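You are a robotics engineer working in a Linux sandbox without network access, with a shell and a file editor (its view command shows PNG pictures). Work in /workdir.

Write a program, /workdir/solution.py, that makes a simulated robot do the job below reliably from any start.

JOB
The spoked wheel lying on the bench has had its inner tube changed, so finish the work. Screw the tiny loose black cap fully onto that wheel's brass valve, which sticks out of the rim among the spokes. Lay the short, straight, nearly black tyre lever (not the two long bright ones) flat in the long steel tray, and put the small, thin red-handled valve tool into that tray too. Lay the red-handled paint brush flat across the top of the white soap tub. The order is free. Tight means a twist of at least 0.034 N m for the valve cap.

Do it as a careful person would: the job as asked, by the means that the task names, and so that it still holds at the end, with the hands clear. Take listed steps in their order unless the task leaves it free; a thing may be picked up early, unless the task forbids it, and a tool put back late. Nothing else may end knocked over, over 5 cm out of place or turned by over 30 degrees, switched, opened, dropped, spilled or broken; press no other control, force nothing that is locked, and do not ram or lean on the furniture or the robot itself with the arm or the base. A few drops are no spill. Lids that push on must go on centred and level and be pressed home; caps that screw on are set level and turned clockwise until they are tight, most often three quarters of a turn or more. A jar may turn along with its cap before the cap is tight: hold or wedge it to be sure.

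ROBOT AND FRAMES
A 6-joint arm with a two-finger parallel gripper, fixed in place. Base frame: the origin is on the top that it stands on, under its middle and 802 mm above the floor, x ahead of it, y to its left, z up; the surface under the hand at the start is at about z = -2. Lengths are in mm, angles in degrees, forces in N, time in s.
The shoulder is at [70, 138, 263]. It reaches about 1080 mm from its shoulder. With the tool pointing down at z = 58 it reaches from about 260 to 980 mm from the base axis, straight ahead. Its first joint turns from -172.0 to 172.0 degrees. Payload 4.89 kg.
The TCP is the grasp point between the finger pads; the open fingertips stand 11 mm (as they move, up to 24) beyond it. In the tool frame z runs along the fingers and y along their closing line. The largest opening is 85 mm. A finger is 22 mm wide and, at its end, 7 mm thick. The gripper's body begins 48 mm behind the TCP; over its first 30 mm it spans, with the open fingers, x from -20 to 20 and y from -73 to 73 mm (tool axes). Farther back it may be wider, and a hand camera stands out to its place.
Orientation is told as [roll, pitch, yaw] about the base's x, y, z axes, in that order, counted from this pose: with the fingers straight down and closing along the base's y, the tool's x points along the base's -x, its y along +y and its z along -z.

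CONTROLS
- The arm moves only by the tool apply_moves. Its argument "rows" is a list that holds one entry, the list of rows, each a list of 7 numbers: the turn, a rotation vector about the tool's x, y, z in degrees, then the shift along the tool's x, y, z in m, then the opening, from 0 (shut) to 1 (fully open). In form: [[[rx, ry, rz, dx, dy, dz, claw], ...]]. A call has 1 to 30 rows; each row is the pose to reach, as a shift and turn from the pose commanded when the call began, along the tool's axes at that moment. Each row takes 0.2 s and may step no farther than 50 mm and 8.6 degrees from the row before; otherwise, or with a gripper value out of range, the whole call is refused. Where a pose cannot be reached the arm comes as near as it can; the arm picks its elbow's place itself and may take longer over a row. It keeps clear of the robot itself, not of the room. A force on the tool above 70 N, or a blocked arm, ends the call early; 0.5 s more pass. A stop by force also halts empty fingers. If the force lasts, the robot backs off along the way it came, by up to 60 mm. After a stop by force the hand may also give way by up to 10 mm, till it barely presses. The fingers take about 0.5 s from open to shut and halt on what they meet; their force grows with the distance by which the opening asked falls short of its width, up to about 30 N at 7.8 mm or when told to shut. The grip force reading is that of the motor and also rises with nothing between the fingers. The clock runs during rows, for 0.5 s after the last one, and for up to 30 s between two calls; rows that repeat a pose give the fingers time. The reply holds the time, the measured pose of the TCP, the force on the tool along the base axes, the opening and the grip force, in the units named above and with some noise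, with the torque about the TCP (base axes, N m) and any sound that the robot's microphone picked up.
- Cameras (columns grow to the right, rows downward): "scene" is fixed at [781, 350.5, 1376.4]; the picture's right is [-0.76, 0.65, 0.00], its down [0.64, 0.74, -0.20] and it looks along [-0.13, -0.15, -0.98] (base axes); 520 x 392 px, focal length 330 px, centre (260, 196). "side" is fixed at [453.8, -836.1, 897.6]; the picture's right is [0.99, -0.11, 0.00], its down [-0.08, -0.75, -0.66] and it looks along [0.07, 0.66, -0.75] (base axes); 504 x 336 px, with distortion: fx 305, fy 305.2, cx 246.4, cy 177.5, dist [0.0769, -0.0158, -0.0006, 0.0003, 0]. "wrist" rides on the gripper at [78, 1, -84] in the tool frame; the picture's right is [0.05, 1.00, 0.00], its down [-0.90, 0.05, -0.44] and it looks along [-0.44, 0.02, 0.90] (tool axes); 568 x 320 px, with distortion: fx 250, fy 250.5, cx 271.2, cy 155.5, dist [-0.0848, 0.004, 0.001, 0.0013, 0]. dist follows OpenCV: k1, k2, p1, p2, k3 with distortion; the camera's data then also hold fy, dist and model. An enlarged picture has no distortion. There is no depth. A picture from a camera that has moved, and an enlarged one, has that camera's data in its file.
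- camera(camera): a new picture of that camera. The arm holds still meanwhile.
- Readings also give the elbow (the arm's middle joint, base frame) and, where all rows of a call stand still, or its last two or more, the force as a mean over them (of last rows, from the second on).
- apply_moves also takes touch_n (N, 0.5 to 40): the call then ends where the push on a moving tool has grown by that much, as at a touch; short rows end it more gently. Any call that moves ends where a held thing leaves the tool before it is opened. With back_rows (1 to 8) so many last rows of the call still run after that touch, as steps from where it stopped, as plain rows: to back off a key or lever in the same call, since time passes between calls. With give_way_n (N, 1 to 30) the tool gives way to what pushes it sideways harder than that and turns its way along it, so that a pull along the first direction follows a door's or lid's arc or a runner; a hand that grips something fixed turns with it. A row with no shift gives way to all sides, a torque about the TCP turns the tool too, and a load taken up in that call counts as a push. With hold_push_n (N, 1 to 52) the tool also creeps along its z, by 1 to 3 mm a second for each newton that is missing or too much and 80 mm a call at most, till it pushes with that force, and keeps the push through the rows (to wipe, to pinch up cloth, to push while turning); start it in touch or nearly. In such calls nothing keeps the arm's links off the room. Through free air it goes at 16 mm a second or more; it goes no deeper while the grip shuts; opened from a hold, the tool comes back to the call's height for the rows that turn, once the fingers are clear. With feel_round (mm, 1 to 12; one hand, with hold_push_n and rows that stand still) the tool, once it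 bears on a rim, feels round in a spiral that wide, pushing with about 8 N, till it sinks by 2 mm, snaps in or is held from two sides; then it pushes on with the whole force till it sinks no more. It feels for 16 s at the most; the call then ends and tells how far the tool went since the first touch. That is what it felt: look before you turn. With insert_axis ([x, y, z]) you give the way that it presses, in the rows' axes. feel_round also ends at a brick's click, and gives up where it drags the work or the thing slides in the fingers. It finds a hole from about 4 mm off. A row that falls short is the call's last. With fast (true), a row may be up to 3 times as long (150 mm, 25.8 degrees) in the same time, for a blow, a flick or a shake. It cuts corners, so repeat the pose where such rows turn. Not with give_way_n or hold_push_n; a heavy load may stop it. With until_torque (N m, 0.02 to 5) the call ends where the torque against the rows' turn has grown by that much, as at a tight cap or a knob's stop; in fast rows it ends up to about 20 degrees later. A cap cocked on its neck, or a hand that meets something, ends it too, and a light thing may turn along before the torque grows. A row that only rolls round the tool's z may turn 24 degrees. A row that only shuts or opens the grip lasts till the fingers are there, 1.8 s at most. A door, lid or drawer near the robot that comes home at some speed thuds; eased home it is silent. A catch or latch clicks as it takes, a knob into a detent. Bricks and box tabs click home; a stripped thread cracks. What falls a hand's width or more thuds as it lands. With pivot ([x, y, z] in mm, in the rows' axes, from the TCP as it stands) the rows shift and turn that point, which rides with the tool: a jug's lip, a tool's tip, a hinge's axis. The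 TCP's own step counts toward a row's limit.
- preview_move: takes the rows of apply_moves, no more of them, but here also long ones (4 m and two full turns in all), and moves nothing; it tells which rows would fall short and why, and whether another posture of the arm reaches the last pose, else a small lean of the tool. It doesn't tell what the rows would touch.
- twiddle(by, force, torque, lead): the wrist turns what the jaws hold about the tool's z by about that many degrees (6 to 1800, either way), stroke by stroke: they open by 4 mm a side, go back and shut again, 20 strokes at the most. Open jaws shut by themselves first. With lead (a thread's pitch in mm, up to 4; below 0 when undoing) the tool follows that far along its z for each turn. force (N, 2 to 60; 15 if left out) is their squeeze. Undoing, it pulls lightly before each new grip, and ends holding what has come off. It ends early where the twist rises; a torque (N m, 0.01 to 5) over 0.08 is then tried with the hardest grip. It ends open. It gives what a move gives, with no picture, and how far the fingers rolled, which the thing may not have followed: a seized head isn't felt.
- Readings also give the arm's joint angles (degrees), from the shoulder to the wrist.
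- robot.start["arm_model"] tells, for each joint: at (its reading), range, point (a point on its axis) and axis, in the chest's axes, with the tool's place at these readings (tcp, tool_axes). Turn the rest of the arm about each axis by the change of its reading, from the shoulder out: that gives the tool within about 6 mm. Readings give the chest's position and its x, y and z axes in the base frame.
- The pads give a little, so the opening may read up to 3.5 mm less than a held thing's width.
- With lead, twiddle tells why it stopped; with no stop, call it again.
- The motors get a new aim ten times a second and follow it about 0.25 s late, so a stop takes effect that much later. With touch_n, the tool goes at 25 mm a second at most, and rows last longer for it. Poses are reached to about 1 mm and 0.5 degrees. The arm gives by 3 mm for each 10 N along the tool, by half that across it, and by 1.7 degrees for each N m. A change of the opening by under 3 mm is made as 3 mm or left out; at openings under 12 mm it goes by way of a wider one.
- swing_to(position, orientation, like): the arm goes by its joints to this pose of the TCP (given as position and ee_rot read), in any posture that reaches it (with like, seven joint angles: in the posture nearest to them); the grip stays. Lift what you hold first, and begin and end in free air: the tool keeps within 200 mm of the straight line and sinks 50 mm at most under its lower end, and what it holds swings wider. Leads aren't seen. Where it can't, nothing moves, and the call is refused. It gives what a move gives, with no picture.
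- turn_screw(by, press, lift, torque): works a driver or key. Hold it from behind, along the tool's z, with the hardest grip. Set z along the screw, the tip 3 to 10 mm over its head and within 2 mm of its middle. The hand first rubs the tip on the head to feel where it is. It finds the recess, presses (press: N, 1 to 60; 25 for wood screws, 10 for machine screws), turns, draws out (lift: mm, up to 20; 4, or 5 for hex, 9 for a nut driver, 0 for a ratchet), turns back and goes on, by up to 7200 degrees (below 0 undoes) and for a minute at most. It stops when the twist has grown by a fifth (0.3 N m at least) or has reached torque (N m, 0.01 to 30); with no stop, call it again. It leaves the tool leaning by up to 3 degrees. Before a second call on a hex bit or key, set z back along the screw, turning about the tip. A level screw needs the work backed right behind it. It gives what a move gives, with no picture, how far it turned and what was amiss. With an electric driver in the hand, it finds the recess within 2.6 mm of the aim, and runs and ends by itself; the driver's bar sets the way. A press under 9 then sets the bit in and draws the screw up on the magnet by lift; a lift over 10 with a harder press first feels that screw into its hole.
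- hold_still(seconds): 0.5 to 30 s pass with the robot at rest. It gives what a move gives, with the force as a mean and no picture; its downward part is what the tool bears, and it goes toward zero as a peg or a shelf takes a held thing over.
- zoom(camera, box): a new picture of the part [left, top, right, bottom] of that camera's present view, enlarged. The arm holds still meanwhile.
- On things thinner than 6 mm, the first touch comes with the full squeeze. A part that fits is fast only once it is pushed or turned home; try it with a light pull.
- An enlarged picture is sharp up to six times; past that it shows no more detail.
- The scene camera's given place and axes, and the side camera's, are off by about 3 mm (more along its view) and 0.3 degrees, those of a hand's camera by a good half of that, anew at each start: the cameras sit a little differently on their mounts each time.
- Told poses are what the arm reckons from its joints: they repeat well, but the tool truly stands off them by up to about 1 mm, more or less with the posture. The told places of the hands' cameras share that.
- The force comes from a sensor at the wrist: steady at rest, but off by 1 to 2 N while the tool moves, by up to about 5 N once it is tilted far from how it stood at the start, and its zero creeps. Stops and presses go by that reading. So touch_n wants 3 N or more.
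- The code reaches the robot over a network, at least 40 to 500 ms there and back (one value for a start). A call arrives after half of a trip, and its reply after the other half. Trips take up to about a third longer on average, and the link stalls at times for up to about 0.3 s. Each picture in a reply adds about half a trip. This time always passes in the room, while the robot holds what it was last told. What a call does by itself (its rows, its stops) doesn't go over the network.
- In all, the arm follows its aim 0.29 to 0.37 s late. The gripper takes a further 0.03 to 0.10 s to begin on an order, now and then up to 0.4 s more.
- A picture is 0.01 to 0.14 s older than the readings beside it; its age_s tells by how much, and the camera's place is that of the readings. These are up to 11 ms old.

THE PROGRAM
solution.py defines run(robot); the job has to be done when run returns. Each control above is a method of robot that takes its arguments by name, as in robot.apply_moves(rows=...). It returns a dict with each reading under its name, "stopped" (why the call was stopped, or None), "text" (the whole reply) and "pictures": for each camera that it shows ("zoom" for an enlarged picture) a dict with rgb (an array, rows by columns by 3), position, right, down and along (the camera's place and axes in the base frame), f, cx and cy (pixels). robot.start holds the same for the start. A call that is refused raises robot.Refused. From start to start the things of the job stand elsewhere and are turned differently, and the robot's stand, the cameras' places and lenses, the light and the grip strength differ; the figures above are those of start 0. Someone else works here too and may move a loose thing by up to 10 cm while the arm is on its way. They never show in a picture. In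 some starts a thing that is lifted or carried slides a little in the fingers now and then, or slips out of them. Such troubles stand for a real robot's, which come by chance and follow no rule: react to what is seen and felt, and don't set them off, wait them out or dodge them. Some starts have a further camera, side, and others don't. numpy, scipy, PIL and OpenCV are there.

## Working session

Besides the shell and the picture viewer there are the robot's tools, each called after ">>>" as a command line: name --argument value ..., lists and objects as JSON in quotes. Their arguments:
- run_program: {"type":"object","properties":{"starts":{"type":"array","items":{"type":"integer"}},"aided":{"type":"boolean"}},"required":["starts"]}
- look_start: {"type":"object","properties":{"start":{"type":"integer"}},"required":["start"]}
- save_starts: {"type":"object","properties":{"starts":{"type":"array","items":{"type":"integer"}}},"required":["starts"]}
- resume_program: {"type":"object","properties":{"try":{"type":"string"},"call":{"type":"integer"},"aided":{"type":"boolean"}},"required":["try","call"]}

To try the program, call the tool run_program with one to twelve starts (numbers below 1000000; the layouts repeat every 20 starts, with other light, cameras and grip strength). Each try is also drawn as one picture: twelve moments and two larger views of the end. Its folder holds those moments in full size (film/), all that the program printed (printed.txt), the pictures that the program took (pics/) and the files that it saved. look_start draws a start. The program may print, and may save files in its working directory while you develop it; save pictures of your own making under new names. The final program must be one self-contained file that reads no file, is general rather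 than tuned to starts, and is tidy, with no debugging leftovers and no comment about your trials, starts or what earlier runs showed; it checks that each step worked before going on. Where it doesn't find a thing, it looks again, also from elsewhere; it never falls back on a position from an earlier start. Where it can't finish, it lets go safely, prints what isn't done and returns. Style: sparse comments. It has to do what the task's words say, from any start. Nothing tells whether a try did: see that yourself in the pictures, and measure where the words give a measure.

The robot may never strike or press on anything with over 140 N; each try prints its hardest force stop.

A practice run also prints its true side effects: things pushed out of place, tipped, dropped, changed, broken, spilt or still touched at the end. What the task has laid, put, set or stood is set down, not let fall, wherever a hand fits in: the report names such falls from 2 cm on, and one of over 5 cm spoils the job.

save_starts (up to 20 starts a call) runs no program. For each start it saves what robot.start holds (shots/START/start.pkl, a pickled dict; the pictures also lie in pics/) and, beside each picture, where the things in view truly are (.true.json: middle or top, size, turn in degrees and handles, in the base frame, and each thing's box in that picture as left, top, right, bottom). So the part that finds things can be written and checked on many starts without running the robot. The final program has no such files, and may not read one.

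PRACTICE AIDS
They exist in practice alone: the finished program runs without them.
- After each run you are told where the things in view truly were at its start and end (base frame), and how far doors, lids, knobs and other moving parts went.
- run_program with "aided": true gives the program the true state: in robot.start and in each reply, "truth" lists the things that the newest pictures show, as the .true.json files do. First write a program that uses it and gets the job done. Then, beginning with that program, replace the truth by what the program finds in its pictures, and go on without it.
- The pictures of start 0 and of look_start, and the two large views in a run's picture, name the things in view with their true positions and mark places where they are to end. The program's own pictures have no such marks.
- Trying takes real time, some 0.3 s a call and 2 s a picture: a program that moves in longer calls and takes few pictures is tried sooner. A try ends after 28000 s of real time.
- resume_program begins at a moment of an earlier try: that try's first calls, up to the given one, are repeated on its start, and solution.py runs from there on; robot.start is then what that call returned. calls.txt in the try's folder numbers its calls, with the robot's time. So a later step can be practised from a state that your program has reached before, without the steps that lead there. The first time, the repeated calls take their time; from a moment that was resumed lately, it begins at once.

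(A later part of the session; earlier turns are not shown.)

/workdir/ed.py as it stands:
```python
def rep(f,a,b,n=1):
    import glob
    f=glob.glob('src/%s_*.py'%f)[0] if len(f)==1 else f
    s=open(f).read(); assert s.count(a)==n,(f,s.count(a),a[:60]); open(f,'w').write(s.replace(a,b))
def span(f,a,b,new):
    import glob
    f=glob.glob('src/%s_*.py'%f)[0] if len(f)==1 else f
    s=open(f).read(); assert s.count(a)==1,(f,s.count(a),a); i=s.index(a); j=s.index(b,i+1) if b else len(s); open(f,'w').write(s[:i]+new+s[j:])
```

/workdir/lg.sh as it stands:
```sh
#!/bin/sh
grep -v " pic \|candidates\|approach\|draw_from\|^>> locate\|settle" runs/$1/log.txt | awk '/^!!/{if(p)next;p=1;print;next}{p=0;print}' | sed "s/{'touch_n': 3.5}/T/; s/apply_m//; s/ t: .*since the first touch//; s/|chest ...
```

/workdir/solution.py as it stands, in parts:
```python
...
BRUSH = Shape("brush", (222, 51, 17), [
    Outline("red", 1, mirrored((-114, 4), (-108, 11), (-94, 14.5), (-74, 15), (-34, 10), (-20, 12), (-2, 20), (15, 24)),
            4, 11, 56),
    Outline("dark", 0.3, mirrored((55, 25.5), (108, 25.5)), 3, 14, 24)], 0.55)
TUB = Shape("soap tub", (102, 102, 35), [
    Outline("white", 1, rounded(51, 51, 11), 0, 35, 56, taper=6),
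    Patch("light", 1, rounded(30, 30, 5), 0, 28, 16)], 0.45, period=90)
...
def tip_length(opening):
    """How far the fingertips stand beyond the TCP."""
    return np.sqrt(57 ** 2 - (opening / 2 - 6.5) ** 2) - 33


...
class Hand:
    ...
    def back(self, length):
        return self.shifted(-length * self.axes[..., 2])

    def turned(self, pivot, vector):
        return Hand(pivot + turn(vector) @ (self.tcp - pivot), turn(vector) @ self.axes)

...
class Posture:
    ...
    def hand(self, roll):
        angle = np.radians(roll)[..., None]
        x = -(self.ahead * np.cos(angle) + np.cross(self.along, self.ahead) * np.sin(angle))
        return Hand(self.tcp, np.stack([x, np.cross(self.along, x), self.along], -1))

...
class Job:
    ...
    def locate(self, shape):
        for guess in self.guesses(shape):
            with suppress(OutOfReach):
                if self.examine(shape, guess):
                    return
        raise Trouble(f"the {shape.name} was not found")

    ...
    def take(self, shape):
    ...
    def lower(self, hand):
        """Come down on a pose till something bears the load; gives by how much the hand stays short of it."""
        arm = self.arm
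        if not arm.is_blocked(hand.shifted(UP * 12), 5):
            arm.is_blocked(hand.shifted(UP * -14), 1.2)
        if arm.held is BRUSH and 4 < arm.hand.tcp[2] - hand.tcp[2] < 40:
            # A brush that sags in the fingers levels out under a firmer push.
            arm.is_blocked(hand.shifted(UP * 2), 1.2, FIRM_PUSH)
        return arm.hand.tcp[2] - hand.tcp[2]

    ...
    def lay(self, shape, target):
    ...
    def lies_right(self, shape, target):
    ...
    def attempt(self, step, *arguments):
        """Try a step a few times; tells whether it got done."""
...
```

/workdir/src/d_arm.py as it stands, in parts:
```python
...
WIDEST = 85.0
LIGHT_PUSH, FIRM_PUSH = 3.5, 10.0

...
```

```bash
cd /workdir && ./lg.sh 023_start115 | sed -n '/>> take/,$p' | cut -c1-150; echo; ./lg.sh 023_start73 | sed -n '/>> lay/,$p' | cut -c1-150;  echo; ./lg.sh 023_start63 | sed -n '/>> take/,$p' | cut -c1-150
```

```text
>> take (brush)
 #41 24 [765.8, 177.6, 145.0] [0.1, 0.2, -21.3] F [-0.2, -0.1, 0.4] T [0.0, -0.04, -0.02] o 85.2 
 sight (brush, .) -> [750.4 194.4 -8.2 64.3 0. ]
 #43 21 [779.3, 261.1, 136.7] [-0.1, -0.1, 134.9] F [-0.2, -0.2, 0.2] T [0.02, -0.03, 0.0] o 85.2 
 sight (brush, .) -> [752.5 192.3 -8.2 63.9 0. ]
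 fit brush2 -> (0.90, [751.3 193.3 -10.6 64.2 0.3])
 fit brush2 -> (0.90, [751.3 193.3 -10.6 64.2 0.3])
 fit brush2 -> (0.84, [751.4 193.4 -8.2 64.2 0. ])
 examine (brush, [742.2 189.1 -8.2 64.1 0. ]) -> True
 plan_grip (brush, ()) -> (H[28. 0. 21.9] z[ 0 0 -100], 50)
 #45 30 [766.4, 224.0, 105.4] [-0.1, -0.2, -86.4] F [0.5, -0.4, 0.0] T [0.04, 0.08, 0.02] o 85.2 
 #46 4 [763.9, 218.3, 123.9] [0.1, 0.0, -115.9] F [0.1, 0.2, -0.3] T [-0.03, 0.03, 0.0] o 85.2 
 #47 3 [763.4, 218.9, 123.7] [0.1, 0.0, -115.8] F [0.3, 0.2, -0.3] T [-0.05, 0.01, -0.01] o 62.4 
 #48 4 [763.7, 219.0, 69.0] [0.1, 0.0, -115.8] F [0.0, -0.5, 0.0] T [0.07, 0.0, 0.03] o 62.4 
 still_there (brush) -> True
 #50 12 T [763.6, 219.0, 23.8] [0.1, 0.0, -115.8] F [0.3, -0.1, -0.3] T [0.01, 0.03, 0.02] o 62.4 
 #51 16 T [763.9, 218.7, 9.7] [0.1, 0.0, -115.8] F [-0.2, -0.4, 0.7] T [0.07, -0.04, 0.01] o 62.4 STOP row 14: touch 
 #52 4 T [763.8, 218.6, 9.7] [0.1, 0.0, -115.8] F [0.2, -0.5, 1.3] T [0.04, 0.01, 0.01] o 62.4 STOP row 3: touch 
 #53 1 [763.8, 218.9, 12.6] [0.1, 0.0, -115.8] F [0.3, -0.3, 0.2] T [0.04, 0.04, 0.0] o 62.4 
 #54 3 [763.8, 218.9, 12.8] [0.1, 0.0, -115.8] F [0.2, -0.4, 0.5] T [0.03, 0.01, 0.0] o 50.7 
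 grasp (brush) -> True
 #55 4 [763.8, 218.8, 28.0] [0.1, 0.0, -115.8] F [-0.1, 0.0, -0.6] T [0.0, -0.02, -0.02] o 50.7 
 #56 6 [763.6, 218.7, 93.3] [0.2, 0.1, -115.8] F [0.1, -0.1, 0.0] T [0.02, 0.0, 0.0] o 50.7 
>> lay (brush, soap tub)
 #57 30 [453.9, 296.2, 255.6] [0.0, -0.2, 56.5] F [0.0, 0.0, 0.1] T [0.01, -0.01, 0.0] o 0.0 STOP row 29: the held thing left the tool 
!! look_again the brush slipped out of the fingers
>> recover ()
>> put_away (brush, soap tub)
 #58 10 [259.7, 341.9, 176.5] [-0.1, 0.1, 15.1] F [0.2, 0.4, 0.2] T [-0.04, 0.02, 0.02] o 0.0 
 fit soap tub1 -> (0.92, [239.9 340.7 -8.2 81.1 0. ])
 sight (soap tub, .) -> [239.9 340.6 -8.2 81.1 0. ]
 #60 16 [280.6, 268.2, 161.3] [3.6, 14.5, -103.2] F [0.3, 0.1, -0.2] T [0.0, 0.0, 0.0] o 0.0 
 fit soap tub1 -> (0.88, [241.7 342.8 -8.2 81. 0. ])
 sight (soap tub, .) -> [241.7 342.8 -8.2 81. 0. ]
 fit soap tub2 -> (0.86, [240.7 342.1 -10.8 81.1 0. ])
 fit soap tub2 -> (0.86, [240.7 342.1 -10.8 81.1 0. ])
 fit soap tub2 -> (0.83, [240.9 341.8 -8.2 81.2 0. ])
 examine (soap tub, [240.5 340.1 -8.2 80.6 0. ]) -> True
>> take (brush)
 #62 3 [280.7, 268.1, 161.6] [3.7, 14.6, -103.1] F [0.7, 0.1, -0.3] T [-0.01, 0.06, 0.02] o 85.2 
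 #63 10 [453.7, 224.1, 222.0] [-0.2, -0.1, -87.6] F [0.1, -0.2, 0.4] T [0.01, 0.02, 0.0] o 85.2 
 sight (brush, .) -> [481.1 311.4 -8.2 223.4 0. ]
 #65 10 [522.9, 380.2, 202.4] [0.1, 0.0, -23.6] F [0.5, -0.3, 0.2] T [0.04, 0.06, 0.0] o 85.2 
 sight (brush, .) -> [478.2 309.5 -8.2 224. 0. ]
 fit brush2 -> (0.89, [479.3 310.8 -6.6 223.7 1.7])
 fit brush2 -> (0.89, [479.3 310.8 -6.6 223.8 1.6])
 fit brush2 -> (0.89, [479.4 310.5 -8.2 224.1 0. ])
 examine (brush, [453.9 296.2 -8.2 0. 0. ]) -> True
 plan_grip (brush, ()) -> (H[24.2 0. 24.5] z[ 38 0 -92], 50)
 #67 10 [492.2, 322.8, 118.1] [-0.1, 22.3, 43.9] F [-0.2, -0.3, 0.6] T [0.05, 0.01, 0.01] o 85.2 
 #68 3 [492.1, 323.0, 118.2] [-0.1, 22.3, 44.0] F [-0.2, 0.1, 1.2] T [0.02, -0.02, 0.04] o 62.4 
 #69 4 [477.3, 307.9, 67.3] [-0.1, 22.3, 43.9] F [-0.3, -0.4, 1.1] T [0.09, -0.02, 0.0] o 62.4 
 still_there (brush) -> True
 #71 12 T [464.6, 296.5, 25.9] [-0.1, 22.3, 43.9] F [0.1, -0.6, 1.0] T [0.12, 0.03, 0.01] o 62.4 
 #72 16 T [460.6, 292.2, 12.3] [0.0, 22.8, 44.0] F [0.3, -0.1, 1.1] T [0.01, 0.07, 0.0] o 62.4 STOP row 15: touch 
 #73 4 T [460.6, 292.2, 12.3] [0.0, 22.7, 44.0] F [0.3, 0.1, 1.3] T [-0.01, 0.06, 0.01] o 62.4 STOP row 2: touch 
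 #74 1 [461.9, 293.2, 15.5] [0.0, 22.7, 44.0] F [0.2, 0.1, 0.3] T [-0.04, 0.05, 0.02] o 62.4 
 #75 3 [461.9, 293.3, 15.6] [-0.1, 22.7, 44.0] F [-0.4, 0.1, 0.7] T [-0.1, -0.02, 0.05] o 50.7 
 grasp (brush) -> True
 #76 4 [465.8, 297.1, 29.1] [-0.1, 22.7, 44.0] F [-0.1, -0.4, -0.7] T [0.02, 0.03, 0.01] o 50.7 
 #77 6 [483.9, 314.9, 89.3] [-0.1, 22.6, 44.0] F [-0.3, 0.0, 1.1] T [-0.01, -0.03, 0.03] o 13.5 STOP row 6: the held thing left the tool 
!! take the brush slipped out of the fingers
>> recover ()
 #78 9 [503.3, 333.7, 154.2] [-0.1, 22.6, 44.0] F [-0.7, 0.3, 0.5] T [-0.06, -0.07, 0.03] o 0.0 
>> put_away (brush, soap tub)
 #79 13 [242.7, 339.6, 254.1] [0.0, -0.2, 41.4] F [0.4, 0.4, -0.6] T [-0.04, 0.06, 0.0] o 0.0 
 fit soap tub1 -> (0.92, [239.8 339.7 -8.2 80.9 0. ])
 sight (soap tub, .) -> [239.8 339.7 -8.2 80.9 0. ]
 #81 9 [364.0, 209.1, 206.4] [0.4, 0.1, 39.9] F [0.5, 0.0, 0.3] T [0.01, 0.07, 0.01] o 0.0 
 fit soap tub1 -> (0.89, [241.3 338.6 -8.2 81.7 0. ])
 sight (soap tub, .) -> [241.3 338.6 -8.2 81.7 0. ]
 fit soap tub2 -> (0.88, [240.6 339.2 -8.7 81.4 0. ])
 fit soap tub2 -> (0.88, [240.6 339.2 -8.7 81.4 0. ])
 fit soap tub2 -> (0.88, [240.6 339. -8.2 81.4 0. ])
 examine (soap tub, [240.9 341.8 -8.2 81.2 0. ]) -> True
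>> take (brush)
 #83 3 [364.6, 209.1, 207.0] [0.2, 0.1, 39.8] F [0.2, 0.2, 0.1] T [-0.05, 0.02, -0.01] o 85.2 
 #84 8 [489.2, 321.3, 213.6] [-0.2, 0.2, 72.4] F [-0.3, -0.3, 0.6] T [0.03, -0.05, 0.02] o 85.2 
 sight (brush, .) -> [500.8 325.4 -8.2 220.7 0. ]
 #86 13 [542.1, 393.8, 203.0] [-0.2, -0.1, -23.1] F [0.0, -0.3, 0.2] T [0.04, -0.02, 0.01] o 85.2 
 sight (brush, .) -> [496.8 326.1 -8.2 220.6 0. ]
 fit brush2 -> (0.86, [499.1 326. -9.2 220.4 1.5])
 fit brush2 -> (0.86, [499.1 326. -9.2 220.4 1.5])
 fit brush2 -> (0.84, [499. 326. -8.2 220.6 0. ])
 examine (brush, [483.9 314.9 -8.2 0. 0. ]) -> True
 plan_grip (brush, ()) -> (H[25.4 0. 24. ] z[ 26 0 -97], 50)
 #88 10 [501.3, 328.1, 121.5] [0.2, 14.9, 40.8] F [0.1, -0.4, 0.7] T [0.05, 0.02, 0.03] o 85.2 
 #89 3 [501.4, 328.2, 121.5] [0.2, 14.9, 40.7] F [0.3, -0.4, 0.4] T [0.05, 0.04, 0.02] o 62.4 
 #90 4 [490.2, 318.8, 68.7] [0.2, 15.0, 40.7] F [0.1, 0.2, 0.6] T [-0.02, 0.04, 0.05] o 62.4 
 still_there (brush) -> True
 #92 12 T [481.1, 311.0, 25.4] [0.2, 14.9, 40.7] F [0.1, -0.1, 0.6] T [0.01, 0.03, 0.03] o 62.4 
 #93 16 T [479.2, 308.8, 11.8] [-0.2, 15.0, 40.6] F [0.2, 0.1, 0.9] T [-0.06, 0.1, 0.03] o 62.4 STOP row 14: touch 
 #94 4 T [479.0, 308.6, 11.8] [-0.2, 15.0, 40.6] F [0.6, -0.1, 1.2] T [-0.03, 0.09, 0.02] o 62.4 STOP row 3: touch 
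 #95 1 [479.8, 309.2, 15.1] [-0.3, 14.9, 40.6] F [0.1, -0.3, 0.6] T [0.02, 0.04, 0.02] o 62.4 
 #96 3 [479.9, 309.3, 15.2] [-0.2, 15.0, 40.1] F [0.1, 0.0, 1.5] T [0.01, 0.03, 0.0] o 51.3 
 grasp (brush) -> True
 #97 4 [482.9, 311.6, 29.0] [-0.2, 15.0, 40.1] F [0.1, -0.9, -0.1] T [0.11, 0.03, -0.01] o 51.3 
 #98 6 [495.0, 322.9, 92.4] [-0.2, 15.0, 40.2] F [-0.1, -0.3, 0.0] T [0.01, 0.02, 0.01] o 51.3 
>> lay (brush, soap tub)
 #99 15 [408.2, 221.3, 230.0] [0.1, 15.1, 66.4] F [0.3, 0.5, 0.2] T [-0.05, 0.07, 0.01] o 51.3 
 fit soap tub1 -> (0.78, [241.6 339.4 -8.2 81. 0. ])
 sight (soap tub, .) -> [241.6 339.4 -8.2 81. 0. ]
 look_again (soap tub, H[232.9 321.2 130.2] z[-10 -24 -97]) -> None
 #101 20 [233.2, 321.0, 130.3] [0.1, 14.8, 66.5] F [0.2, -0.2, -0.3] T [0.01, 0.09, 0.03] o 50.7 
 #102 14 T [233.1, 321.2, 62.5] [0.1, 14.9, 66.5] F [0.1, 0.0, 0.7] T [0.03, 0.01, 0.01] o 50.7 
 #103 22 T [233.2, 321.1, 54.8] [0.1, 14.5, 66.5] F [0.0, 0.1, 0.3] T [0.0, 0.03, 0.02] o 50.7 STOP row 9: touch 
 #104 16 T [233.5, 321.5, 55.2] [-0.1, 14.8, 66.5] F [0.2, -0.1, 0.8] T [0.06, 0.04, 0.0] o 50.7 STOP row 3: touch 
 #105 3 {'touch_n': 10.0} [232.9, 321.2, 54.6] [0.2, 14.4, 66.7] F [0.0, 1.7, 6.1] T [0.37, -0.15, 0.08] o 50.7 
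 lower (H[232.9 321.2 50.2] z[-10 -24 -97]) -> 4.40
 #106 3 [232.8, 321.2, 54.5] [0.2, 14.3, 66.7] F [-0.1, 0.1, 0.7] T [0.0, -0.01, 0.03] o 59.7 
 #107 6 [232.6, 320.6, 72.5] [0.3, 15.3, 66.2] F [-0.7, 0.1, 0.2] T [-0.01, -0.05, 0.06] o 59.7 
 #108 4 [233.0, 320.7, 133.0] [0.3, 15.3, 66.2] F [0.0, -0.2, 0.0] T [0.01, 0.05, 0.02] o 59.7 
 #109 3 [233.0, 320.7, 132.8] [0.3, 15.3, 66.2] F [-0.1, -0.3, 0.0] T [0.03, 0.04, 0.02] o 85.2 
 release ([243. 344.5 26.8 246.4 0. ]) -> None
 #110 12 [266.9, 336.4, 179.1] [-0.2, 0.2, -11.4] F [-0.6, -0.6, 0.3] T [0.07, -0.1, 0.02] o 85.2 
 #112 21 [224.5, 361.3, 178.7] [0.2, 0.3, 145.9] F [0.1, 0.2, 0.0] T [-0.05, 0.02, 0.01] o 85.2 
 fit brush2 -> (0.90, [243.2 345. 22.9 246.7 0.9])
 fit brush2 -> (0.90, [243.2 345. 22.9 246.7 0.9])
 lies_right (brush, soap tub) -> True
END cpu 12 calls [113, 36] valve [ 586.4 -304.1 103. ] bench -8.2 [1.9 0.4 2.2 0.1 0. 0. ]

>> lay (brush, soap tub)
 #52 25 [336.3, 156.4, 157.3] [0.3, -0.3, -53.9] F [0.3, -0.7, -1.5] T [0.11, 0.06, 0.0] o 50.8 
 fit soap tub1 -> (0.91, [397.5 290.4 -4.8 35.9 0. ])
 sight (soap tub, .) -> [397.5 290.4 -4.8 35.9 0. ]
 look_again (soap tub, H[386.5 307.8 129.1] z[ 0 0 -100]) -> None
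 #54 10 [386.2, 306.9, 127.9] [0.0, 0.1, -54.4] F [0.5, -0.4, -0.5] T [0.06, 0.09, 0.0] o 50.8 
 #55 14 T [386.5, 307.0, 60.8] [0.0, 0.1, -54.4] F [0.8, -0.3, -0.3] T [0.05, 0.13, 0.0] o 50.8 
 #56 22 T [386.4, 307.0, 56.9] [0.0, 0.2, -54.4] F [0.0, -0.4, 0.9] T [0.04, 0.06, 0.01] o 50.8 STOP row 6: touch 
 #57 19 T [386.4, 307.0, 56.9] [0.0, 0.2, -54.4] F [0.3, -0.5, 0.4] T [0.08, 0.06, 0.0] o 50.8 STOP row 3: touch 
 #58 5 {'touch_n': 10.0} [386.5, 307.2, 57.0] [-0.1, -0.2, -54.5] F [0.9, -0.5, 0.4] T [0.11, 0.16, -0.02] o 50.8 STOP row 5: touch 
 lower (H[386.5 307.8 49.1] z[ 0 0 -100]) -> 7.89
 #59 3 [386.5, 307.1, 56.8] [0.1, -0.3, -54.4] F [0.2, 0.0, -0.2] T [-0.01, 0.03, 0.0] o 59.5 
 #60 6 [386.5, 307.0, 76.6] [0.1, -0.3, -54.4] F [0.0, -0.6, -0.4] T [0.08, 0.01, -0.02] o 59.5 
 #61 5 [386.2, 307.0, 136.9] [0.1, -0.3, -54.4] F [0.6, -0.5, -0.7] T [0.07, 0.09, -0.01] o 59.5 
 #62 3 [386.3, 307.0, 137.0] [0.1, -0.3, -54.4] F [1.1, -0.4, -0.3] T [0.05, 0.16, -0.01] o 85.2 
 release ([402.7 285.1 30.2 125.6 0. ]) -> None
 #63 12 [420.5, 290.3, 181.9] [0.2, -0.1, 21.8] F [0.3, -0.5, -0.1] T [0.07, 0.05, 0.0] o 85.2 
 #65 6 [363.4, 202.7, 139.8] [8.4, -12.8, 6.3] F [0.6, 0.0, -0.2] T [0.0, 0.11, 0.0] o 85.2 
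 fit brush2 -> (0.88, [402.7 283.7 29. 125.7 0.5])
 fit brush2 -> (0.88, [402.7 283.7 29. 125.7 0.5])
 lies_right (brush, soap tub) -> True
END cpu 9 calls [66, 26] valve [ 588.7 -289.5 107.3] bench -4.800000000000001 [ 0.6 0.6 3.9 -0.1 -0.1 0. ]

>> take (brush)
 #38 22 [930.0, 423.6, 131.1] [21.4, 21.2, -102.8] F [0.2, -0.1, 0.6] T [0.01, 0.07, 0.04] o 85.2 
 sight (brush, .) -> [939.5 505.9 -9. 185.5 0. ]
 #40 6 [960.4, 329.8, 155.6] [6.8, 29.3, -136.0] F [0.4, -0.3, 0.2] T [0.05, 0.05, 0.05] o 85.2 
 sight (brush, .) -> [938.4 506.9 -9. 186.3 0. ]
 fit brush2 -> (0.78, [939. 505.8 -7.3 185.8 -0.5])
 fit brush2 -> (0.78, [939. 505.8 -7.3 185.8 -0.5])
 fit brush2 -> (0.77, [938.9 506.4 -9. 185.9 0. ])
 examine (brush, [935.7 503. -9. 185.6 0. ]) -> True
 plan_grip (brush, ()) -> (H[33. 0. 24.6] z[-50 0 -87], 50)
 #42 30 [889.5, 447.8, 124.9] [-28.2, -9.9, 85.6] F [0.2, -0.1, 0.7] T [0.05, 0.06, 0.04] o 85.2 
 #43 14 [851.7, 497.0, 110.6] [-0.1, 30.1, -174.0] F [0.4, -0.2, 0.0] T [0.06, 0.05, 0.04] o 85.2 
 #44 3 [851.8, 496.8, 110.6] [-0.2, 30.1, -174.2] F [0.3, -0.1, 0.2] T [0.05, 0.06, 0.05] o 62.4 
 #45 4 [878.7, 499.6, 63.1] [-0.1, 30.0, -174.1] F [0.2, -0.5, 1.0] T [0.09, 0.1, 0.06] o 62.4 
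 still_there (brush) -> True
 #47 12 T [892.2, 501.3, 38.8] [-0.3, 30.0, -174.2] F [0.6, -0.5, 0.9] T [0.1, 0.08, 0.03] o 62.4 STOP row 10: touch 
 #48 9 T [898.1, 502.2, 30.7] [-0.3, 30.0, -174.3] F [0.3, -0.8, 1.7] T [0.14, -0.02, 0.02] o 62.4 STOP row 8: touch 
 #49 4 T [900.8, 502.4, 23.6] [0.5, 30.1, -173.9] F [0.2, -0.4, 1.0] T [0.06, 0.01, 0.01] o 62.4 
 #50 16 T [907.9, 502.6, 12.6] [0.2, 30.0, -174.0] F [0.6, 0.2, 2.3] T [0.13, 0.11, -0.01] o 62.4 STOP row 15: touch 
 #51 5 T [908.0, 503.5, 12.5] [0.1, 30.0, -173.9] F [0.0, -0.4, 2.3] T [0.15, 0.05, 0.02] o 62.4 STOP row 3: touch 
 #52 1 [906.5, 503.0, 14.5] [0.3, 30.0, -173.9] F [0.5, 0.2, 1.1] T [0.02, 0.06, -0.04] o 62.4 
 #53 3 [906.3, 503.3, 14.9] [0.2, 30.1, -173.9] F [-0.1, -0.1, 1.2] T [0.08, 0.03, 0.04] o 50.8 
 grasp (brush) -> True
 #54 4 [898.7, 502.7, 26.9] [0.3, 30.1, -173.9] F [0.5, 0.3, -1.4] T [-0.01, -0.03, -0.01] o 50.8 
 #55 6 [866.2, 499.0, 83.9] [0.3, 29.6, -173.8] F [0.0, -0.2, -0.1] T [0.06, 0.04, 0.04] o 50.8 
>> lay (brush, soap tub)
 #56 30 [459.1, 119.7, 192.3] [13.3, 15.7, 27.5] F [-0.2, -0.4, -0.1] T [0.02, -0.06, -0.05] o 50.8 
 #57 6 [352.7, 69.4, 160.4] [0.1, 29.8, -9.8] F [0.0, 0.1, -0.5] T [-0.08, -0.01, -0.02] o 50.8 
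 fit soap tub1 -> (0.88, [301.4 197.1 -9. 79.8 0. ])
 sight (soap tub, .) -> [301.4 197.1 -9. 79.8 0. ]
 look_again (soap tub, H[328.6 194.1 129.9] z[-49 9 -87]) -> None
 #59 11 [328.1, 194.7, 129.9] [-0.1, 30.1, -9.8] F [-0.4, 0.3, 0.4] T [-0.11, -0.13, -0.02] o 50.8 
 #60 14 T [328.8, 193.6, 62.2] [-0.1, 30.1, -9.8] F [-0.6, 0.0, -0.3] T [-0.06, -0.11, -0.04] o 50.8 
 #61 22 T [328.9, 193.6, 49.5] [-0.1, 30.1, -9.8] F [0.0, 0.4, 0.9] T [-0.14, -0.06, 0.0] o 50.8 STOP row 13: touch 
 #62 12 T [329.0, 193.6, 49.5] [-0.1, 30.1, -9.8] F [-0.1, 0.5, 1.1] T [-0.17, -0.07, 0.01] o 50.8 STOP row 3: touch 
 lower (H[328.6 194.1 49.9] z[-49 9 -87]) -> -0.40
 #63 3 [329.0, 193.7, 49.5] [-0.1, 30.1, -9.8] F [0.2, 0.3, 0.3] T [-0.1, 0.01, 0.0] o 59.6 
 #64 6 [329.3, 193.9, 69.6] [-0.1, 30.0, -9.8] F [-0.1, -0.2, -0.2] T [-0.02, 0.02, -0.06] o 59.6 
 #65 5 [328.5, 194.0, 129.8] [-0.1, 30.0, -9.8] F [0.0, 0.0, 0.3] T [-0.05, -0.01, -0.03] o 59.6 
 #66 3 [328.6, 194.0, 129.7] [-0.1, 30.1, -9.8] F [-0.3, 0.1, 0.0] T [-0.05, -0.03, -0.04] o 85.2 
 release ([296.3 199.7 26. 350.2 0. ]) -> None
 #67 8 [274.6, 206.2, 162.6] [0.3, 0.0, -7.8] F [-0.4, -0.6, 0.5] T [0.08, -0.05, 0.02] o 85.2 
 #69 13 [361.5, 170.0, 170.9] [0.1, -0.3, -93.2] F [-0.4, -0.4, 0.6] T [0.04, -0.05, 0.01] o 85.2 
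 fit brush2 -> (0.83, [295. 199.6 24.4 350.8 1. ])
 fit brush2 -> (0.83, [295. 199.6 24.4 350.8 1. ])
 lies_right (brush, soap tub) -> True
END cpu 9 calls [70, 26] valve [ 600.3 -267.9 101.4] bench -9.0 [ 2.3 -0.9 0.9 0.2 0.1 -0. ]
```

```bash
cd /workdir && python - <<'E'
from ed import *
rep('f','if arm.held is BRUSH and 4 < arm.hand.tcp[2] - hand.tcp[2] < 40:','if arm.held is BRUSH and 8 < arm.hand.tcp[2] - hand.tcp[2] < 40:')
E
cat > inj3.py <<'E'


def run(robot):
    job = Job(robot); arm = job.arm
    job.attempt(job.get_bearings)
    for tilt in (14, -16, 22):
        def step():
            job.locate(TUB); job.take(BRUSH)
            pads = arm.grip.back(6 - tip_length(arm.held_width)).tcp
            arm.grip = arm.grip.turned(pads, [0, tilt, 0])
            job.taken_from = job.taken_from + [0, 0, 0, 0, 0]
            job.lay(BRUSH, TUB)
            print(tilt, job.lies_right(BRUSH, TUB), job.poses[BRUSH], job.poses[TUB])
        job.attempt(step)
E
cat src/[a-z]_*.py inj3.py dev.py > solution.py
```

```text
(no output)
```

>>> run_program --starts '[104]' --aided true

```text
start 104: the program ran to its end; ended at 365 s after 181 calls; force stops 0; side effects: none; picture: runs/024_start104/film.png
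truly, at the start (base frame, mm): worn tyre lever middle [608.0, 30.0, 105.0], turned 47.0 degrees; steel tray top [1025.0, 139.0, -4.0], turned -140.0 degrees; rear wheel middle [472.0, -117.0, 65.0], turned 47.0 degrees; red valve tool middle [814.0, -127.0, -2.0], turned 104.0 degrees; long steel tray middle [1025.0, 139.0, 17.0], turned -140.0 degrees; soap brush middle [832.0, 468.0, 0.0], turned 45.0 degrees; tyre soap tub middle [245.0, 365.0, 9.0], turned 45.0 degrees; sprocket nut middle [474.0, -156.0, 118.0], turned 47.0 degrees; sprocket nut middle [511.0, -116.0, 118.0], turned 47.0 degrees; sprocket nut middle [433.0, -119.0, 118.0], turned 47.0 degrees; sprocket nut middle [471.0, -78.0, 118.0], turned 47.0 degrees; rear sprocket middle [472.0, -117.0, 111.0], turned 47.0 degrees; twelfth length of the rear tyre bead middle [609.0, -305.0, 89.0], turned to -0.0 degrees (shut 0.0, open 85.0); eleventh length of the rear tyre bead middle [527.0, -343.0, 89.0], turned to -0.0 degrees (shut 0.0, open 85.0); thirteenth length of the rear tyre bead middle [671.0, -239.0, 89.0], turned to -0.0 degrees (shut 0.0, open 85.0); tenth length of the rear tyre bead middle [436.0, -347.0, 89.0], turned to -0.0 degrees (shut 0.0, open 85.0)
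truly, at the end (base frame, mm): worn tyre lever middle [608.0, 30.0, 105.0], turned 47.0 degrees; steel tray top [1025.0, 139.0, -4.0], turned -140.0 degrees; rear wheel middle [472.0, -117.0, 65.0], turned 47.0 degrees; red valve tool middle [814.0, -127.0, -2.0], turned 104.0 degrees; long steel tray middle [1025.0, 139.0, 17.0], turned -140.0 degrees; soap brush middle [242.0, 368.0, 35.0], turned -44.0 degrees; tyre soap tub middle [245.0, 369.0, 9.0], turned 45.0 degrees; cordless impact wrench middle [439.0, 444.0, 136.0], turned 66.0 degrees; battery pack middle [435.0, 435.0, 19.0], turned 66.0 degrees; fourth length of the rear tyre bead middle [335.0, 71.0, 89.0], turned to -0.0 degrees (shut 0.0, open 85.0); third length of the rear tyre bead middle [418.0, 109.0, 89.0], turned to -0.0 degrees (shut 0.0, open 85.0); fifth length of the rear tyre bead middle [274.0, 4.0, 89.0], turned to -0.0 degrees (shut 0.0, open 85.0); impact socket middle [479.0, 536.0, 194.0], turned to -0.0 degrees (shut 0.0, open 360.0); second length of the rear tyre bead middle [508.0, 112.0, 89.0], turned to -0.0 degrees (shut 0.0, open 85.0); sixth length of the rear tyre bead middle [242.0, -81.0, 89.0], turned to -0.0 degrees (shut 0.0, open 85.0); first length of the rear tyre bead middle [594.0, 81.0, 89.0], turned to -0.0 degrees (shut 0.0, open 85.0)
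truly, parts that move: twelfth length of the rear tyre bead turns from 0 (shut) to 85 (open) degrees: -0 at the start, -0 to -0 on the way, -0 at the end; eleventh length of the rear tyre bead turns from 0 (shut) to 85 (open) degrees: -0 at the start, -0 to -0 on the way, -0 at the end; thirteenth length of the rear tyre bead turns from 0 (shut) to 85 (open) degrees: -0 at the start, -0 to -0 on the way, -0 at the end; tenth length of the rear tyre bead turns from 0 (shut) to 85 (open) degrees: -0 at the start, -0 to -0 on the way, -0 at the end; ninth length of the rear tyre bead turns from 0 (shut) to 85 (open) degrees: -0 at the start, -0 to -0 on the way, -0 at the end; eighth length of the rear tyre bead turns from 0 (shut) to 85 (open) degrees: -0 at the start, -0 to -0 on the way, -0 at the end; seventh length of the rear tyre bead turns from 0 (shut) to 85 (open) degrees: -0 at the start, -0 to -0 on the way, -0 at the end; fourteenth length of the rear tyre bead turns from 0 (shut) to 85 (open) degrees: -0 at the start, -0 to -0 on the way, -0 at the end
14 True [238.7 358.7  26.2  45.1   0.6] [243.7 364.9  -7.8  45.3   0. ]
-16 True [246.2 358.8  25.9  74.6   0.1] [246.3 363.6  -7.8  45.    0. ]
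22 True [240.5 366.8  28.5 316.4   0.5] [244.9 365.9  -7.8  45.8   0. ]
```

```bash
cd /workdir && ./lg.sh 024_start104 | sed -n '/look_again/,/release/p' | cut -c1-150
```

```text
 look_again (soap tub, H[260.4 381.8 129.3] z[ 1 1 -100]) -> None
 #54 7 [260.1, 382.0, 129.1] [0.2, -0.9, 45.3] F [0.2, -0.2, -1.2] T [0.06, -0.01, 0.0] o 51.1 
 #55 14 T [260.7, 381.9, 61.3] [0.2, -0.9, 45.3] F [0.2, -0.4, -0.3] T [0.09, 0.02, 0.02] o 51.1 
 #56 22 T [260.9, 382.2, 60.0] [0.1, -1.0, 45.3] F [0.0, -0.2, 0.4] T [0.05, 0.0, 0.01] o 51.1 STOP row 4: touch 
 #57 21 T [260.6, 381.8, 59.9] [0.0, -1.1, 45.3] F [-0.1, -0.1, 0.1] T [0.04, -0.01, 0.0] o 51.1 STOP row 3: touch 
 #58 8 {'touch_n': 10.0} [260.7, 382.2, 59.3] [-0.4, -1.6, 45.3] F [0.8, -0.3, 1.3] T [0.04, -0.05, 0.0] o 51.1 STOP row 7: touch 
 lower (H[260.4 381.8 49.3] z[ 1 1 -100]) -> 9.99
 #59 3 [260.8, 381.7, 59.1] [0.0, -1.1, 45.3] F [0.2, 0.4, -0.4] T [-0.03, 0.04, 0.02] o 60.0 
 #60 6 [260.9, 381.3, 78.9] [0.0, -1.2, 45.3] F [-0.4, 0.0, -1.0] T [0.03, -0.05, 0.0] o 60.0 
 #61 4 [261.5, 381.3, 138.8] [0.0, -1.2, 45.3] F [0.1, 0.4, -0.7] T [-0.05, 0.04, -0.01] o 60.0 
 #62 3 [261.4, 381.5, 138.8] [0.0, -1.1, 45.3] F [-0.1, 0.4, -0.5] T [-0.03, 0.0, -0.01] o 84.7 
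 release ([239.4 360.6 27.2 45.3 0. ]) -> None
 look_again (soap tub, H[232.3 377.7 129. ] z[ -1 1 -100]) -> None
 #86 6 [232.8, 377.8, 128.9] [0.1, -1.1, 135.3] F [-0.1, 0.3, -1.7] T [-0.02, 0.0, -0.01] o 50.7 
 #87 14 T [233.1, 377.4, 66.2] [0.1, -1.1, 135.3] F [0.1, 0.7, -1.4] T [-0.08, 0.02, 0.01] o 50.7 STOP row 14: touch 
 #88 3 T [232.4, 377.2, 66.4] [0.1, -1.1, 134.8] F [0.1, 0.1, -1.2] T [0.02, 0.03, -0.01] o 50.7 STOP row 3: touch 
 #89 13 {'touch_n': 10.0} [231.9, 378.0, 63.7] [-0.3, -0.5, 134.7] F [-0.2, -0.5, -1.2] T [0.09, -0.01, -0.01] o 50.7 STOP row 8: touch 
 #90 11 {'touch_n': 10.0} [232.4, 377.4, 62.0] [-0.3, -0.4, 135.2] F [0.9, 0.0, 1.2] T [-0.04, -0.07, 0.08] o 50.7 STOP row 7: touch 
 #91 10 {'touch_n': 10.0} [232.6, 377.8, 61.1] [0.0, -1.0, 135.1] F [0.0, -0.2, -1.1] T [0.05, 0.02, 0.01] o 50.7 STOP row 6: touch 
 lower (H[232.3 377.7 49. ] z[ -1 1 -100]) -> 12.07
 #92 5 [232.4, 377.7, 129.8] [0.1, -1.6, 135.1] F [0.2, 0.2, -1.8] T [-0.01, 0.05, -0.01] o 50.7 
 #93 10 [176.0, 382.5, 129.6] [0.4, -1.1, 74.8] F [-0.2, 0.1, -1.4] T [0.0, -0.01, -0.01] o 50.7 
 fit soap tub1 -> (0.75, [243.7 364.3 -7.8 44.8 0. ])
 sight (soap tub, .) -> [243.7 364.3 -7.8 44.8 0. ]
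 look_again (soap tub, H[251.4 382.8 129. ] z[ 0 2 -100]) -> None
 #95 5 [251.2, 382.0, 128.6] [0.4, -1.1, 74.7] F [0.2, 0.2, -1.2] T [0.0, 0.04, -0.01] o 50.7 
 #96 14 T [251.0, 382.2, 63.4] [0.3, -1.2, 74.7] F [0.3, 0.2, -1.2] T [-0.01, 0.07, 0.0] o 50.7 STOP row 14: touch 
 #97 2 T [251.4, 383.4, 62.1] [-0.3, -0.4, 75.2] F [0.2, -0.4, 1.8] T [-0.19, 0.16, 0.0] o 50.7 
 #98 22 T [251.5, 383.1, 61.4] [-0.2, -0.1, 75.1] F [-0.1, 0.0, 0.2] T [-0.16, 0.05, -0.02] o 50.7 STOP row 4: touch 
 #99 9 {'touch_n': 10.0} [251.8, 383.2, 54.1] [-0.1, -0.6, 75.1] F [0.4, 1.3, 7.8] T [-0.71, 0.29, -0.02] o 50.7 
 #100 2 [251.7, 383.2, 54.0] [-0.1, -0.7, 75.1] F [0.2, 0.9, 7.9] T [-0.65, 0.26, -0.01] o 50.7 
 #101 3 {'touch_n': 10.0} [251.9, 383.3, 51.8] [0.1, -1.2, 74.9] F [-0.9, 0.5, 8.7] T [-0.65, 0.2, -0.05] o 50.7 
 lower (H[251.4 382.8 49. ] z[ 0 2 -100]) -> 2.77
 #102 3 [251.9, 383.2, 51.6] [0.1, -1.1, 74.9] F [0.2, 0.0, -0.2] T [0.0, 0.04, 0.0] o 58.7 
 #103 6 [251.1, 382.7, 67.8] [0.2, -2.1, 75.3] F [-0.2, -0.4, -1.0] T [0.07, 0.0, -0.02] o 58.7 
 #104 2 [251.1, 382.7, 67.6] [0.2, -2.1, 75.3] F [-0.3, -0.1, -0.7] T [0.04, -0.03, -0.03] o 58.7 
 #105 2 [251.6, 383.3, 71.4] [-0.3, -1.1, 74.9] F [-0.1, 0.3, -0.7] T [-0.01, 0.0, -0.02] o 58.7 
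 #106 4 [251.6, 382.9, 131.5] [0.0, -0.9, 74.9] F [-0.5, 0.1, -1.2] T [0.01, -0.06, -0.02] o 58.7 
 #107 3 [251.6, 382.9, 131.3] [0.0, -0.9, 74.9] F [-0.6, 0.2, -1.0] T [-0.01, -0.07, -0.02] o 85.1 
 release ([244.8 357.8 27.2 75. 0. ]) -> None
 look_again (soap tub, H[265.7 345.6 125.7] z[-43 42 -80]) -> None
 #154 13 [265.5, 345.9, 124.9] [0.2, 37.1, -44.1] F [-0.3, 0.3, -1.5] T [0.03, 0.05, 0.01] o 50.7 
 #155 14 T [266.5, 345.9, 59.1] [0.2, 37.1, -44.1] F [0.0, 0.1, -0.4] T [-0.04, 0.01, 0.05] o 50.7 STOP row 14: touch 
 #156 1 T [266.2, 345.7, 59.0] [0.2, 37.1, -44.1] F [-0.3, 0.3, -0.3] T [-0.05, -0.01, 0.03] o 50.7 STOP row 1: touch 
 #157 10 {'touch_n': 10.0} [266.7, 345.1, 58.3] [0.3, 36.7, -44.0] F [-0.1, 0.2, -1.1] T [0.0, 0.03, 0.04] o 50.7 STOP row 5: touch 
 lower (H[265.7 345.6 45.7] z[-43 42 -80]) -> 12.62
 #158 5 [265.7, 344.9, 125.9] [-0.3, 37.0, -44.3] F [0.0, 0.9, -2.2] T [0.0, 0.12, 0.06] o 50.7 
 #159 30 [205.5, 420.6, 146.2] [-22.3, 21.1, 157.1] F [-1.1, -1.4, -1.2] T [0.21, -0.12, 0.08] o 50.7 
 #160 5 [191.9, 433.1, 126.1] [0.0, 36.6, -164.3] F [-1.0, -0.8, -1.9] T [0.15, -0.17, 0.05] o 50.7 
 fit soap tub1 -> (0.76, [245.1 367.4 -7.8 46.6 0. ])
 sight (soap tub, .) -> [245.1 367.4 -7.8 46.6 0. ]
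 look_again (soap tub, H[216.9 357.9 125.7] z[ 58 16 -80]) -> None
 #162 4 [216.6, 357.8, 125.9] [-0.1, 37.0, -164.3] F [-1.6, -1.0, -2.1] T [0.16, -0.24, 0.04] o 50.7 
 #163 14 T [217.2, 358.1, 64.1] [0.0, 37.0, -164.3] F [-1.3, -1.3, -2.1] T [0.2, -0.21, 0.08] o 50.7 STOP row 14: touch 
 #164 4 T [217.1, 358.2, 63.6] [-0.1, 37.0, -164.3] F [-1.9, -0.8, -1.3] T [0.1, -0.25, 0.04] o 50.7 STOP row 3: touch 
 #165 14 {'touch_n': 10.0} [216.0, 358.7, 62.8] [-0.1, 36.7, -164.2] F [-1.3, -1.2, 2.2] T [0.22, -0.01, 0.1] o 50.7 STOP row 6: touch 
 lower (H[216.9 357.9 45.7] z[ 58 16 -80]) -> 17.12
 #166 5 [216.7, 357.9, 125.9] [0.0, 36.8, -164.2] F [-1.5, -1.5, -2.3] T [0.23, -0.25, 0.08] o 50.7 
 #167 30 [263.2, 230.9, 273.1] [25.0, 11.1, 6.9] F [-1.1, 0.9, -1.5] T [-0.08, -0.1, -0.01] o 50.7 
 #168 9 [265.1, 195.8, 125.6] [-0.1, 36.8, -44.1] F [-0.9, 0.4, -2.2] T [0.06, 0.01, 0.01] o 50.7 
 fit soap tub1 -> (0.89, [244.3 370.3 -7.8 44.8 0. ])
 sight (soap tub, .) -> [244.3 370.3 -7.8 44.8 0. ]
 look_again (soap tub, H[265.7 345.6 125.7] z[-43 42 -80]) -> None
 #170 13 [266.0, 345.5, 125.8] [0.1, 37.0, -44.1] F [-0.5, 0.5, -1.6] T [0.01, 0.01, 0.02] o 50.7 
 #171 14 T [266.4, 345.9, 58.1] [0.2, 36.9, -44.0] F [0.4, 0.6, 0.0] T [-0.01, 0.04, 0.05] o 50.7 
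 #172 22 T [266.6, 345.6, 57.9] [0.3, 36.8, -44.0] F [-0.2, 0.8, -1.2] T [-0.07, 0.03, 0.06] o 50.7 STOP row 3: touch 
 #173 9 {'touch_n': 10.0} [266.7, 345.1, 57.8] [0.3, 36.7, -44.2] F [0.6, 0.7, 0.0] T [-0.01, -0.02, 0.04] o 50.7 STOP row 6: touch 
 lower (H[265.7 345.6 45.7] z[-43 42 -80]) -> 12.12
 #174 3 [265.6, 344.9, 57.5] [-0.2, 37.0, -44.5] F [0.2, 0.4, -1.2] T [0.03, 0.11, 0.04] o 58.7 
 #175 6 [265.8, 345.7, 77.4] [-0.2, 37.0, -44.5] F [-0.1, 0.5, -1.4] T [0.02, 0.11, 0.04] o 58.7 
 #176 4 [265.6, 345.6, 137.2] [-0.2, 36.9, -44.5] F [-0.1, 1.4, -1.4] T [-0.07, 0.09, 0.11] o 58.7 
 #177 3 [265.7, 345.7, 137.1] [-0.2, 37.0, -44.5] F [0.0, 1.5, -1.2] T [-0.09, 0.1, 0.12] o 84.7 
 release ([240.6 370. 27.2 315.8 0. ]) -> None
```

```bash
cd /workdir && sed -i 's/LIGHT_PUSH, FIRM_PUSH = 3.5, 10.0/LIGHT_PUSH, FIRM_PUSH = 3.5, 14.0/' src/d_arm.py && sed -i 's/(14, -16, 22)/(22, 14, -16)/' inj3.py && cat src/[a-z]_*.py inj3.py dev.py > solution.py
```

```text
(no output)
```

>>> run_program --starts '[104]' --aided true

```text
start 104: the program ran to its end; ended at 453 s after 159 calls; force stops 0; side effects: soap brush is still touched; soap brush doesn't lie flat; picture: runs/025_start104/film.png
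truly, at the start (base frame, mm): worn tyre lever middle [608.0, 30.0, 105.0], turned 47.0 degrees; steel tray top [1025.0, 139.0, -4.0], turned -140.0 degrees; rear wheel middle [472.0, -117.0, 65.0], turned 47.0 degrees; red valve tool middle [814.0, -127.0, -2.0], turned 104.0 degrees; long steel tray middle [1025.0, 139.0, 17.0], turned -140.0 degrees; soap brush middle [832.0, 468.0, 0.0], turned 45.0 degrees; tyre soap tub middle [245.0, 365.0, 9.0], turned 45.0 degrees; sprocket nut middle [474.0, -156.0, 118.0], turned 47.0 degrees; sprocket nut middle [511.0, -116.0, 118.0], turned 47.0 degrees; sprocket nut middle [433.0, -119.0, 118.0], turned 47.0 degrees; sprocket nut middle [471.0, -78.0, 118.0], turned 47.0 degrees; rear sprocket middle [472.0, -117.0, 111.0], turned 47.0 degrees; twelfth length of the rear tyre bead middle [609.0, -305.0, 89.0], turned to -0.0 degrees (shut 0.0, open 85.0); eleventh length of the rear tyre bead middle [527.0, -343.0, 89.0], turned to -0.0 degrees (shut 0.0, open 85.0); thirteenth length of the rear tyre bead middle [671.0, -239.0, 89.0], turned to -0.0 degrees (shut 0.0, open 85.0); tenth length of the rear tyre bead middle [436.0, -347.0, 89.0], turned to -0.0 degrees (shut 0.0, open 85.0)
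truly, at the end (base frame, mm): worn tyre lever middle [608.0, 30.0, 105.0], turned 47.0 degrees; steel tray top [1025.0, 139.0, -4.0], turned -140.0 degrees; rear wheel middle [472.0, -117.0, 65.0], turned 47.0 degrees; red valve tool middle [814.0, -127.0, -2.0], turned 104.0 degrees; long steel tray middle [1025.0, 139.0, 17.0], turned -140.0 degrees; soap brush middle [785.0, 486.0, 116.0], turned 54.0 degrees; tyre soap tub middle [245.0, 365.0, 9.0], turned 45.0 degrees; new inner tube middle [824.0, 402.0, 11.0]; inflator hose middle [838.0, 719.0, 16.0]; new inner tube valve middle [911.0, 321.0, 28.0], turned 47.0 degrees; air chuck middle [720.0, 741.0, 149.0], turned 47.0 degrees; battery charger middle [589.0, 592.0, 14.0], turned 47.0 degrees; battery pack middle [570.0, 608.0, 64.0], turned 47.0 degrees; tyre inflator middle [786.0, 783.0, 80.0], turned 47.0 degrees; inflator switch middle [852.0, 810.0, 126.0], turned to -12.0 degrees (shut -12.0, open 12.0); impact socket middle [479.0, 536.0, 194.0], turned to -0.0 degrees (shut 0.0, open 360.0)
truly, parts that move: twelfth length of the rear tyre bead turns from 0 (shut) to 85 (open) degrees: -0 at the start, -0 to -0 on the way, -0 at the end; eleventh length of the rear tyre bead turns from 0 (shut) to 85 (open) degrees: -0 at the start, -0 to -0 on the way, -0 at the end; thirteenth length of the rear tyre bead turns from 0 (shut) to 85 (open) degrees: -0 at the start, -0 to -0 on the way, -0 at the end; tenth length of the rear tyre bead turns from 0 (shut) to 85 (open) degrees: -0 at the start, -0 to -0 on the way, -0 at the end; ninth length of the rear tyre bead turns from 0 (shut) to 85 (open) degrees: -0 at the start, -0 to -0 on the way, -0 at the end; eighth length of the rear tyre bead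 turns from 0 (shut) to 85 (open) degrees: -0 at the start, -0 to -0 on the way, -0 at the end; seventh length of the rear tyre bead turns from 0 (shut) to 85 (open) degrees: -0 at the start, -0 to -0 on the way, -0 at the end; fourteenth length of the rear tyre bead turns from 0 (shut) to 85 (open) degrees: -0 at the start, -0 to -0 on the way, -0 at the end
Trouble: the arm was held up.
Trouble: the brush is still in the hand.
Trouble: the brush is still in the hand.
Trouble: the brush is still in the hand.
Trouble: the brush is still in the hand.
Trouble: the brush is still in the hand.
Trouble: the brush is still in the hand.
Trouble: the brush is still in the hand.
Trouble: the brush is still in the hand.
Trouble: the brush is still in the hand.
Trouble: the brush is still in the hand.
Trouble: the brush is still in the hand.
Trouble: the brush is still in the hand.
Trouble: the brush is still in the hand.
Trouble: the brush is still in the hand.
```

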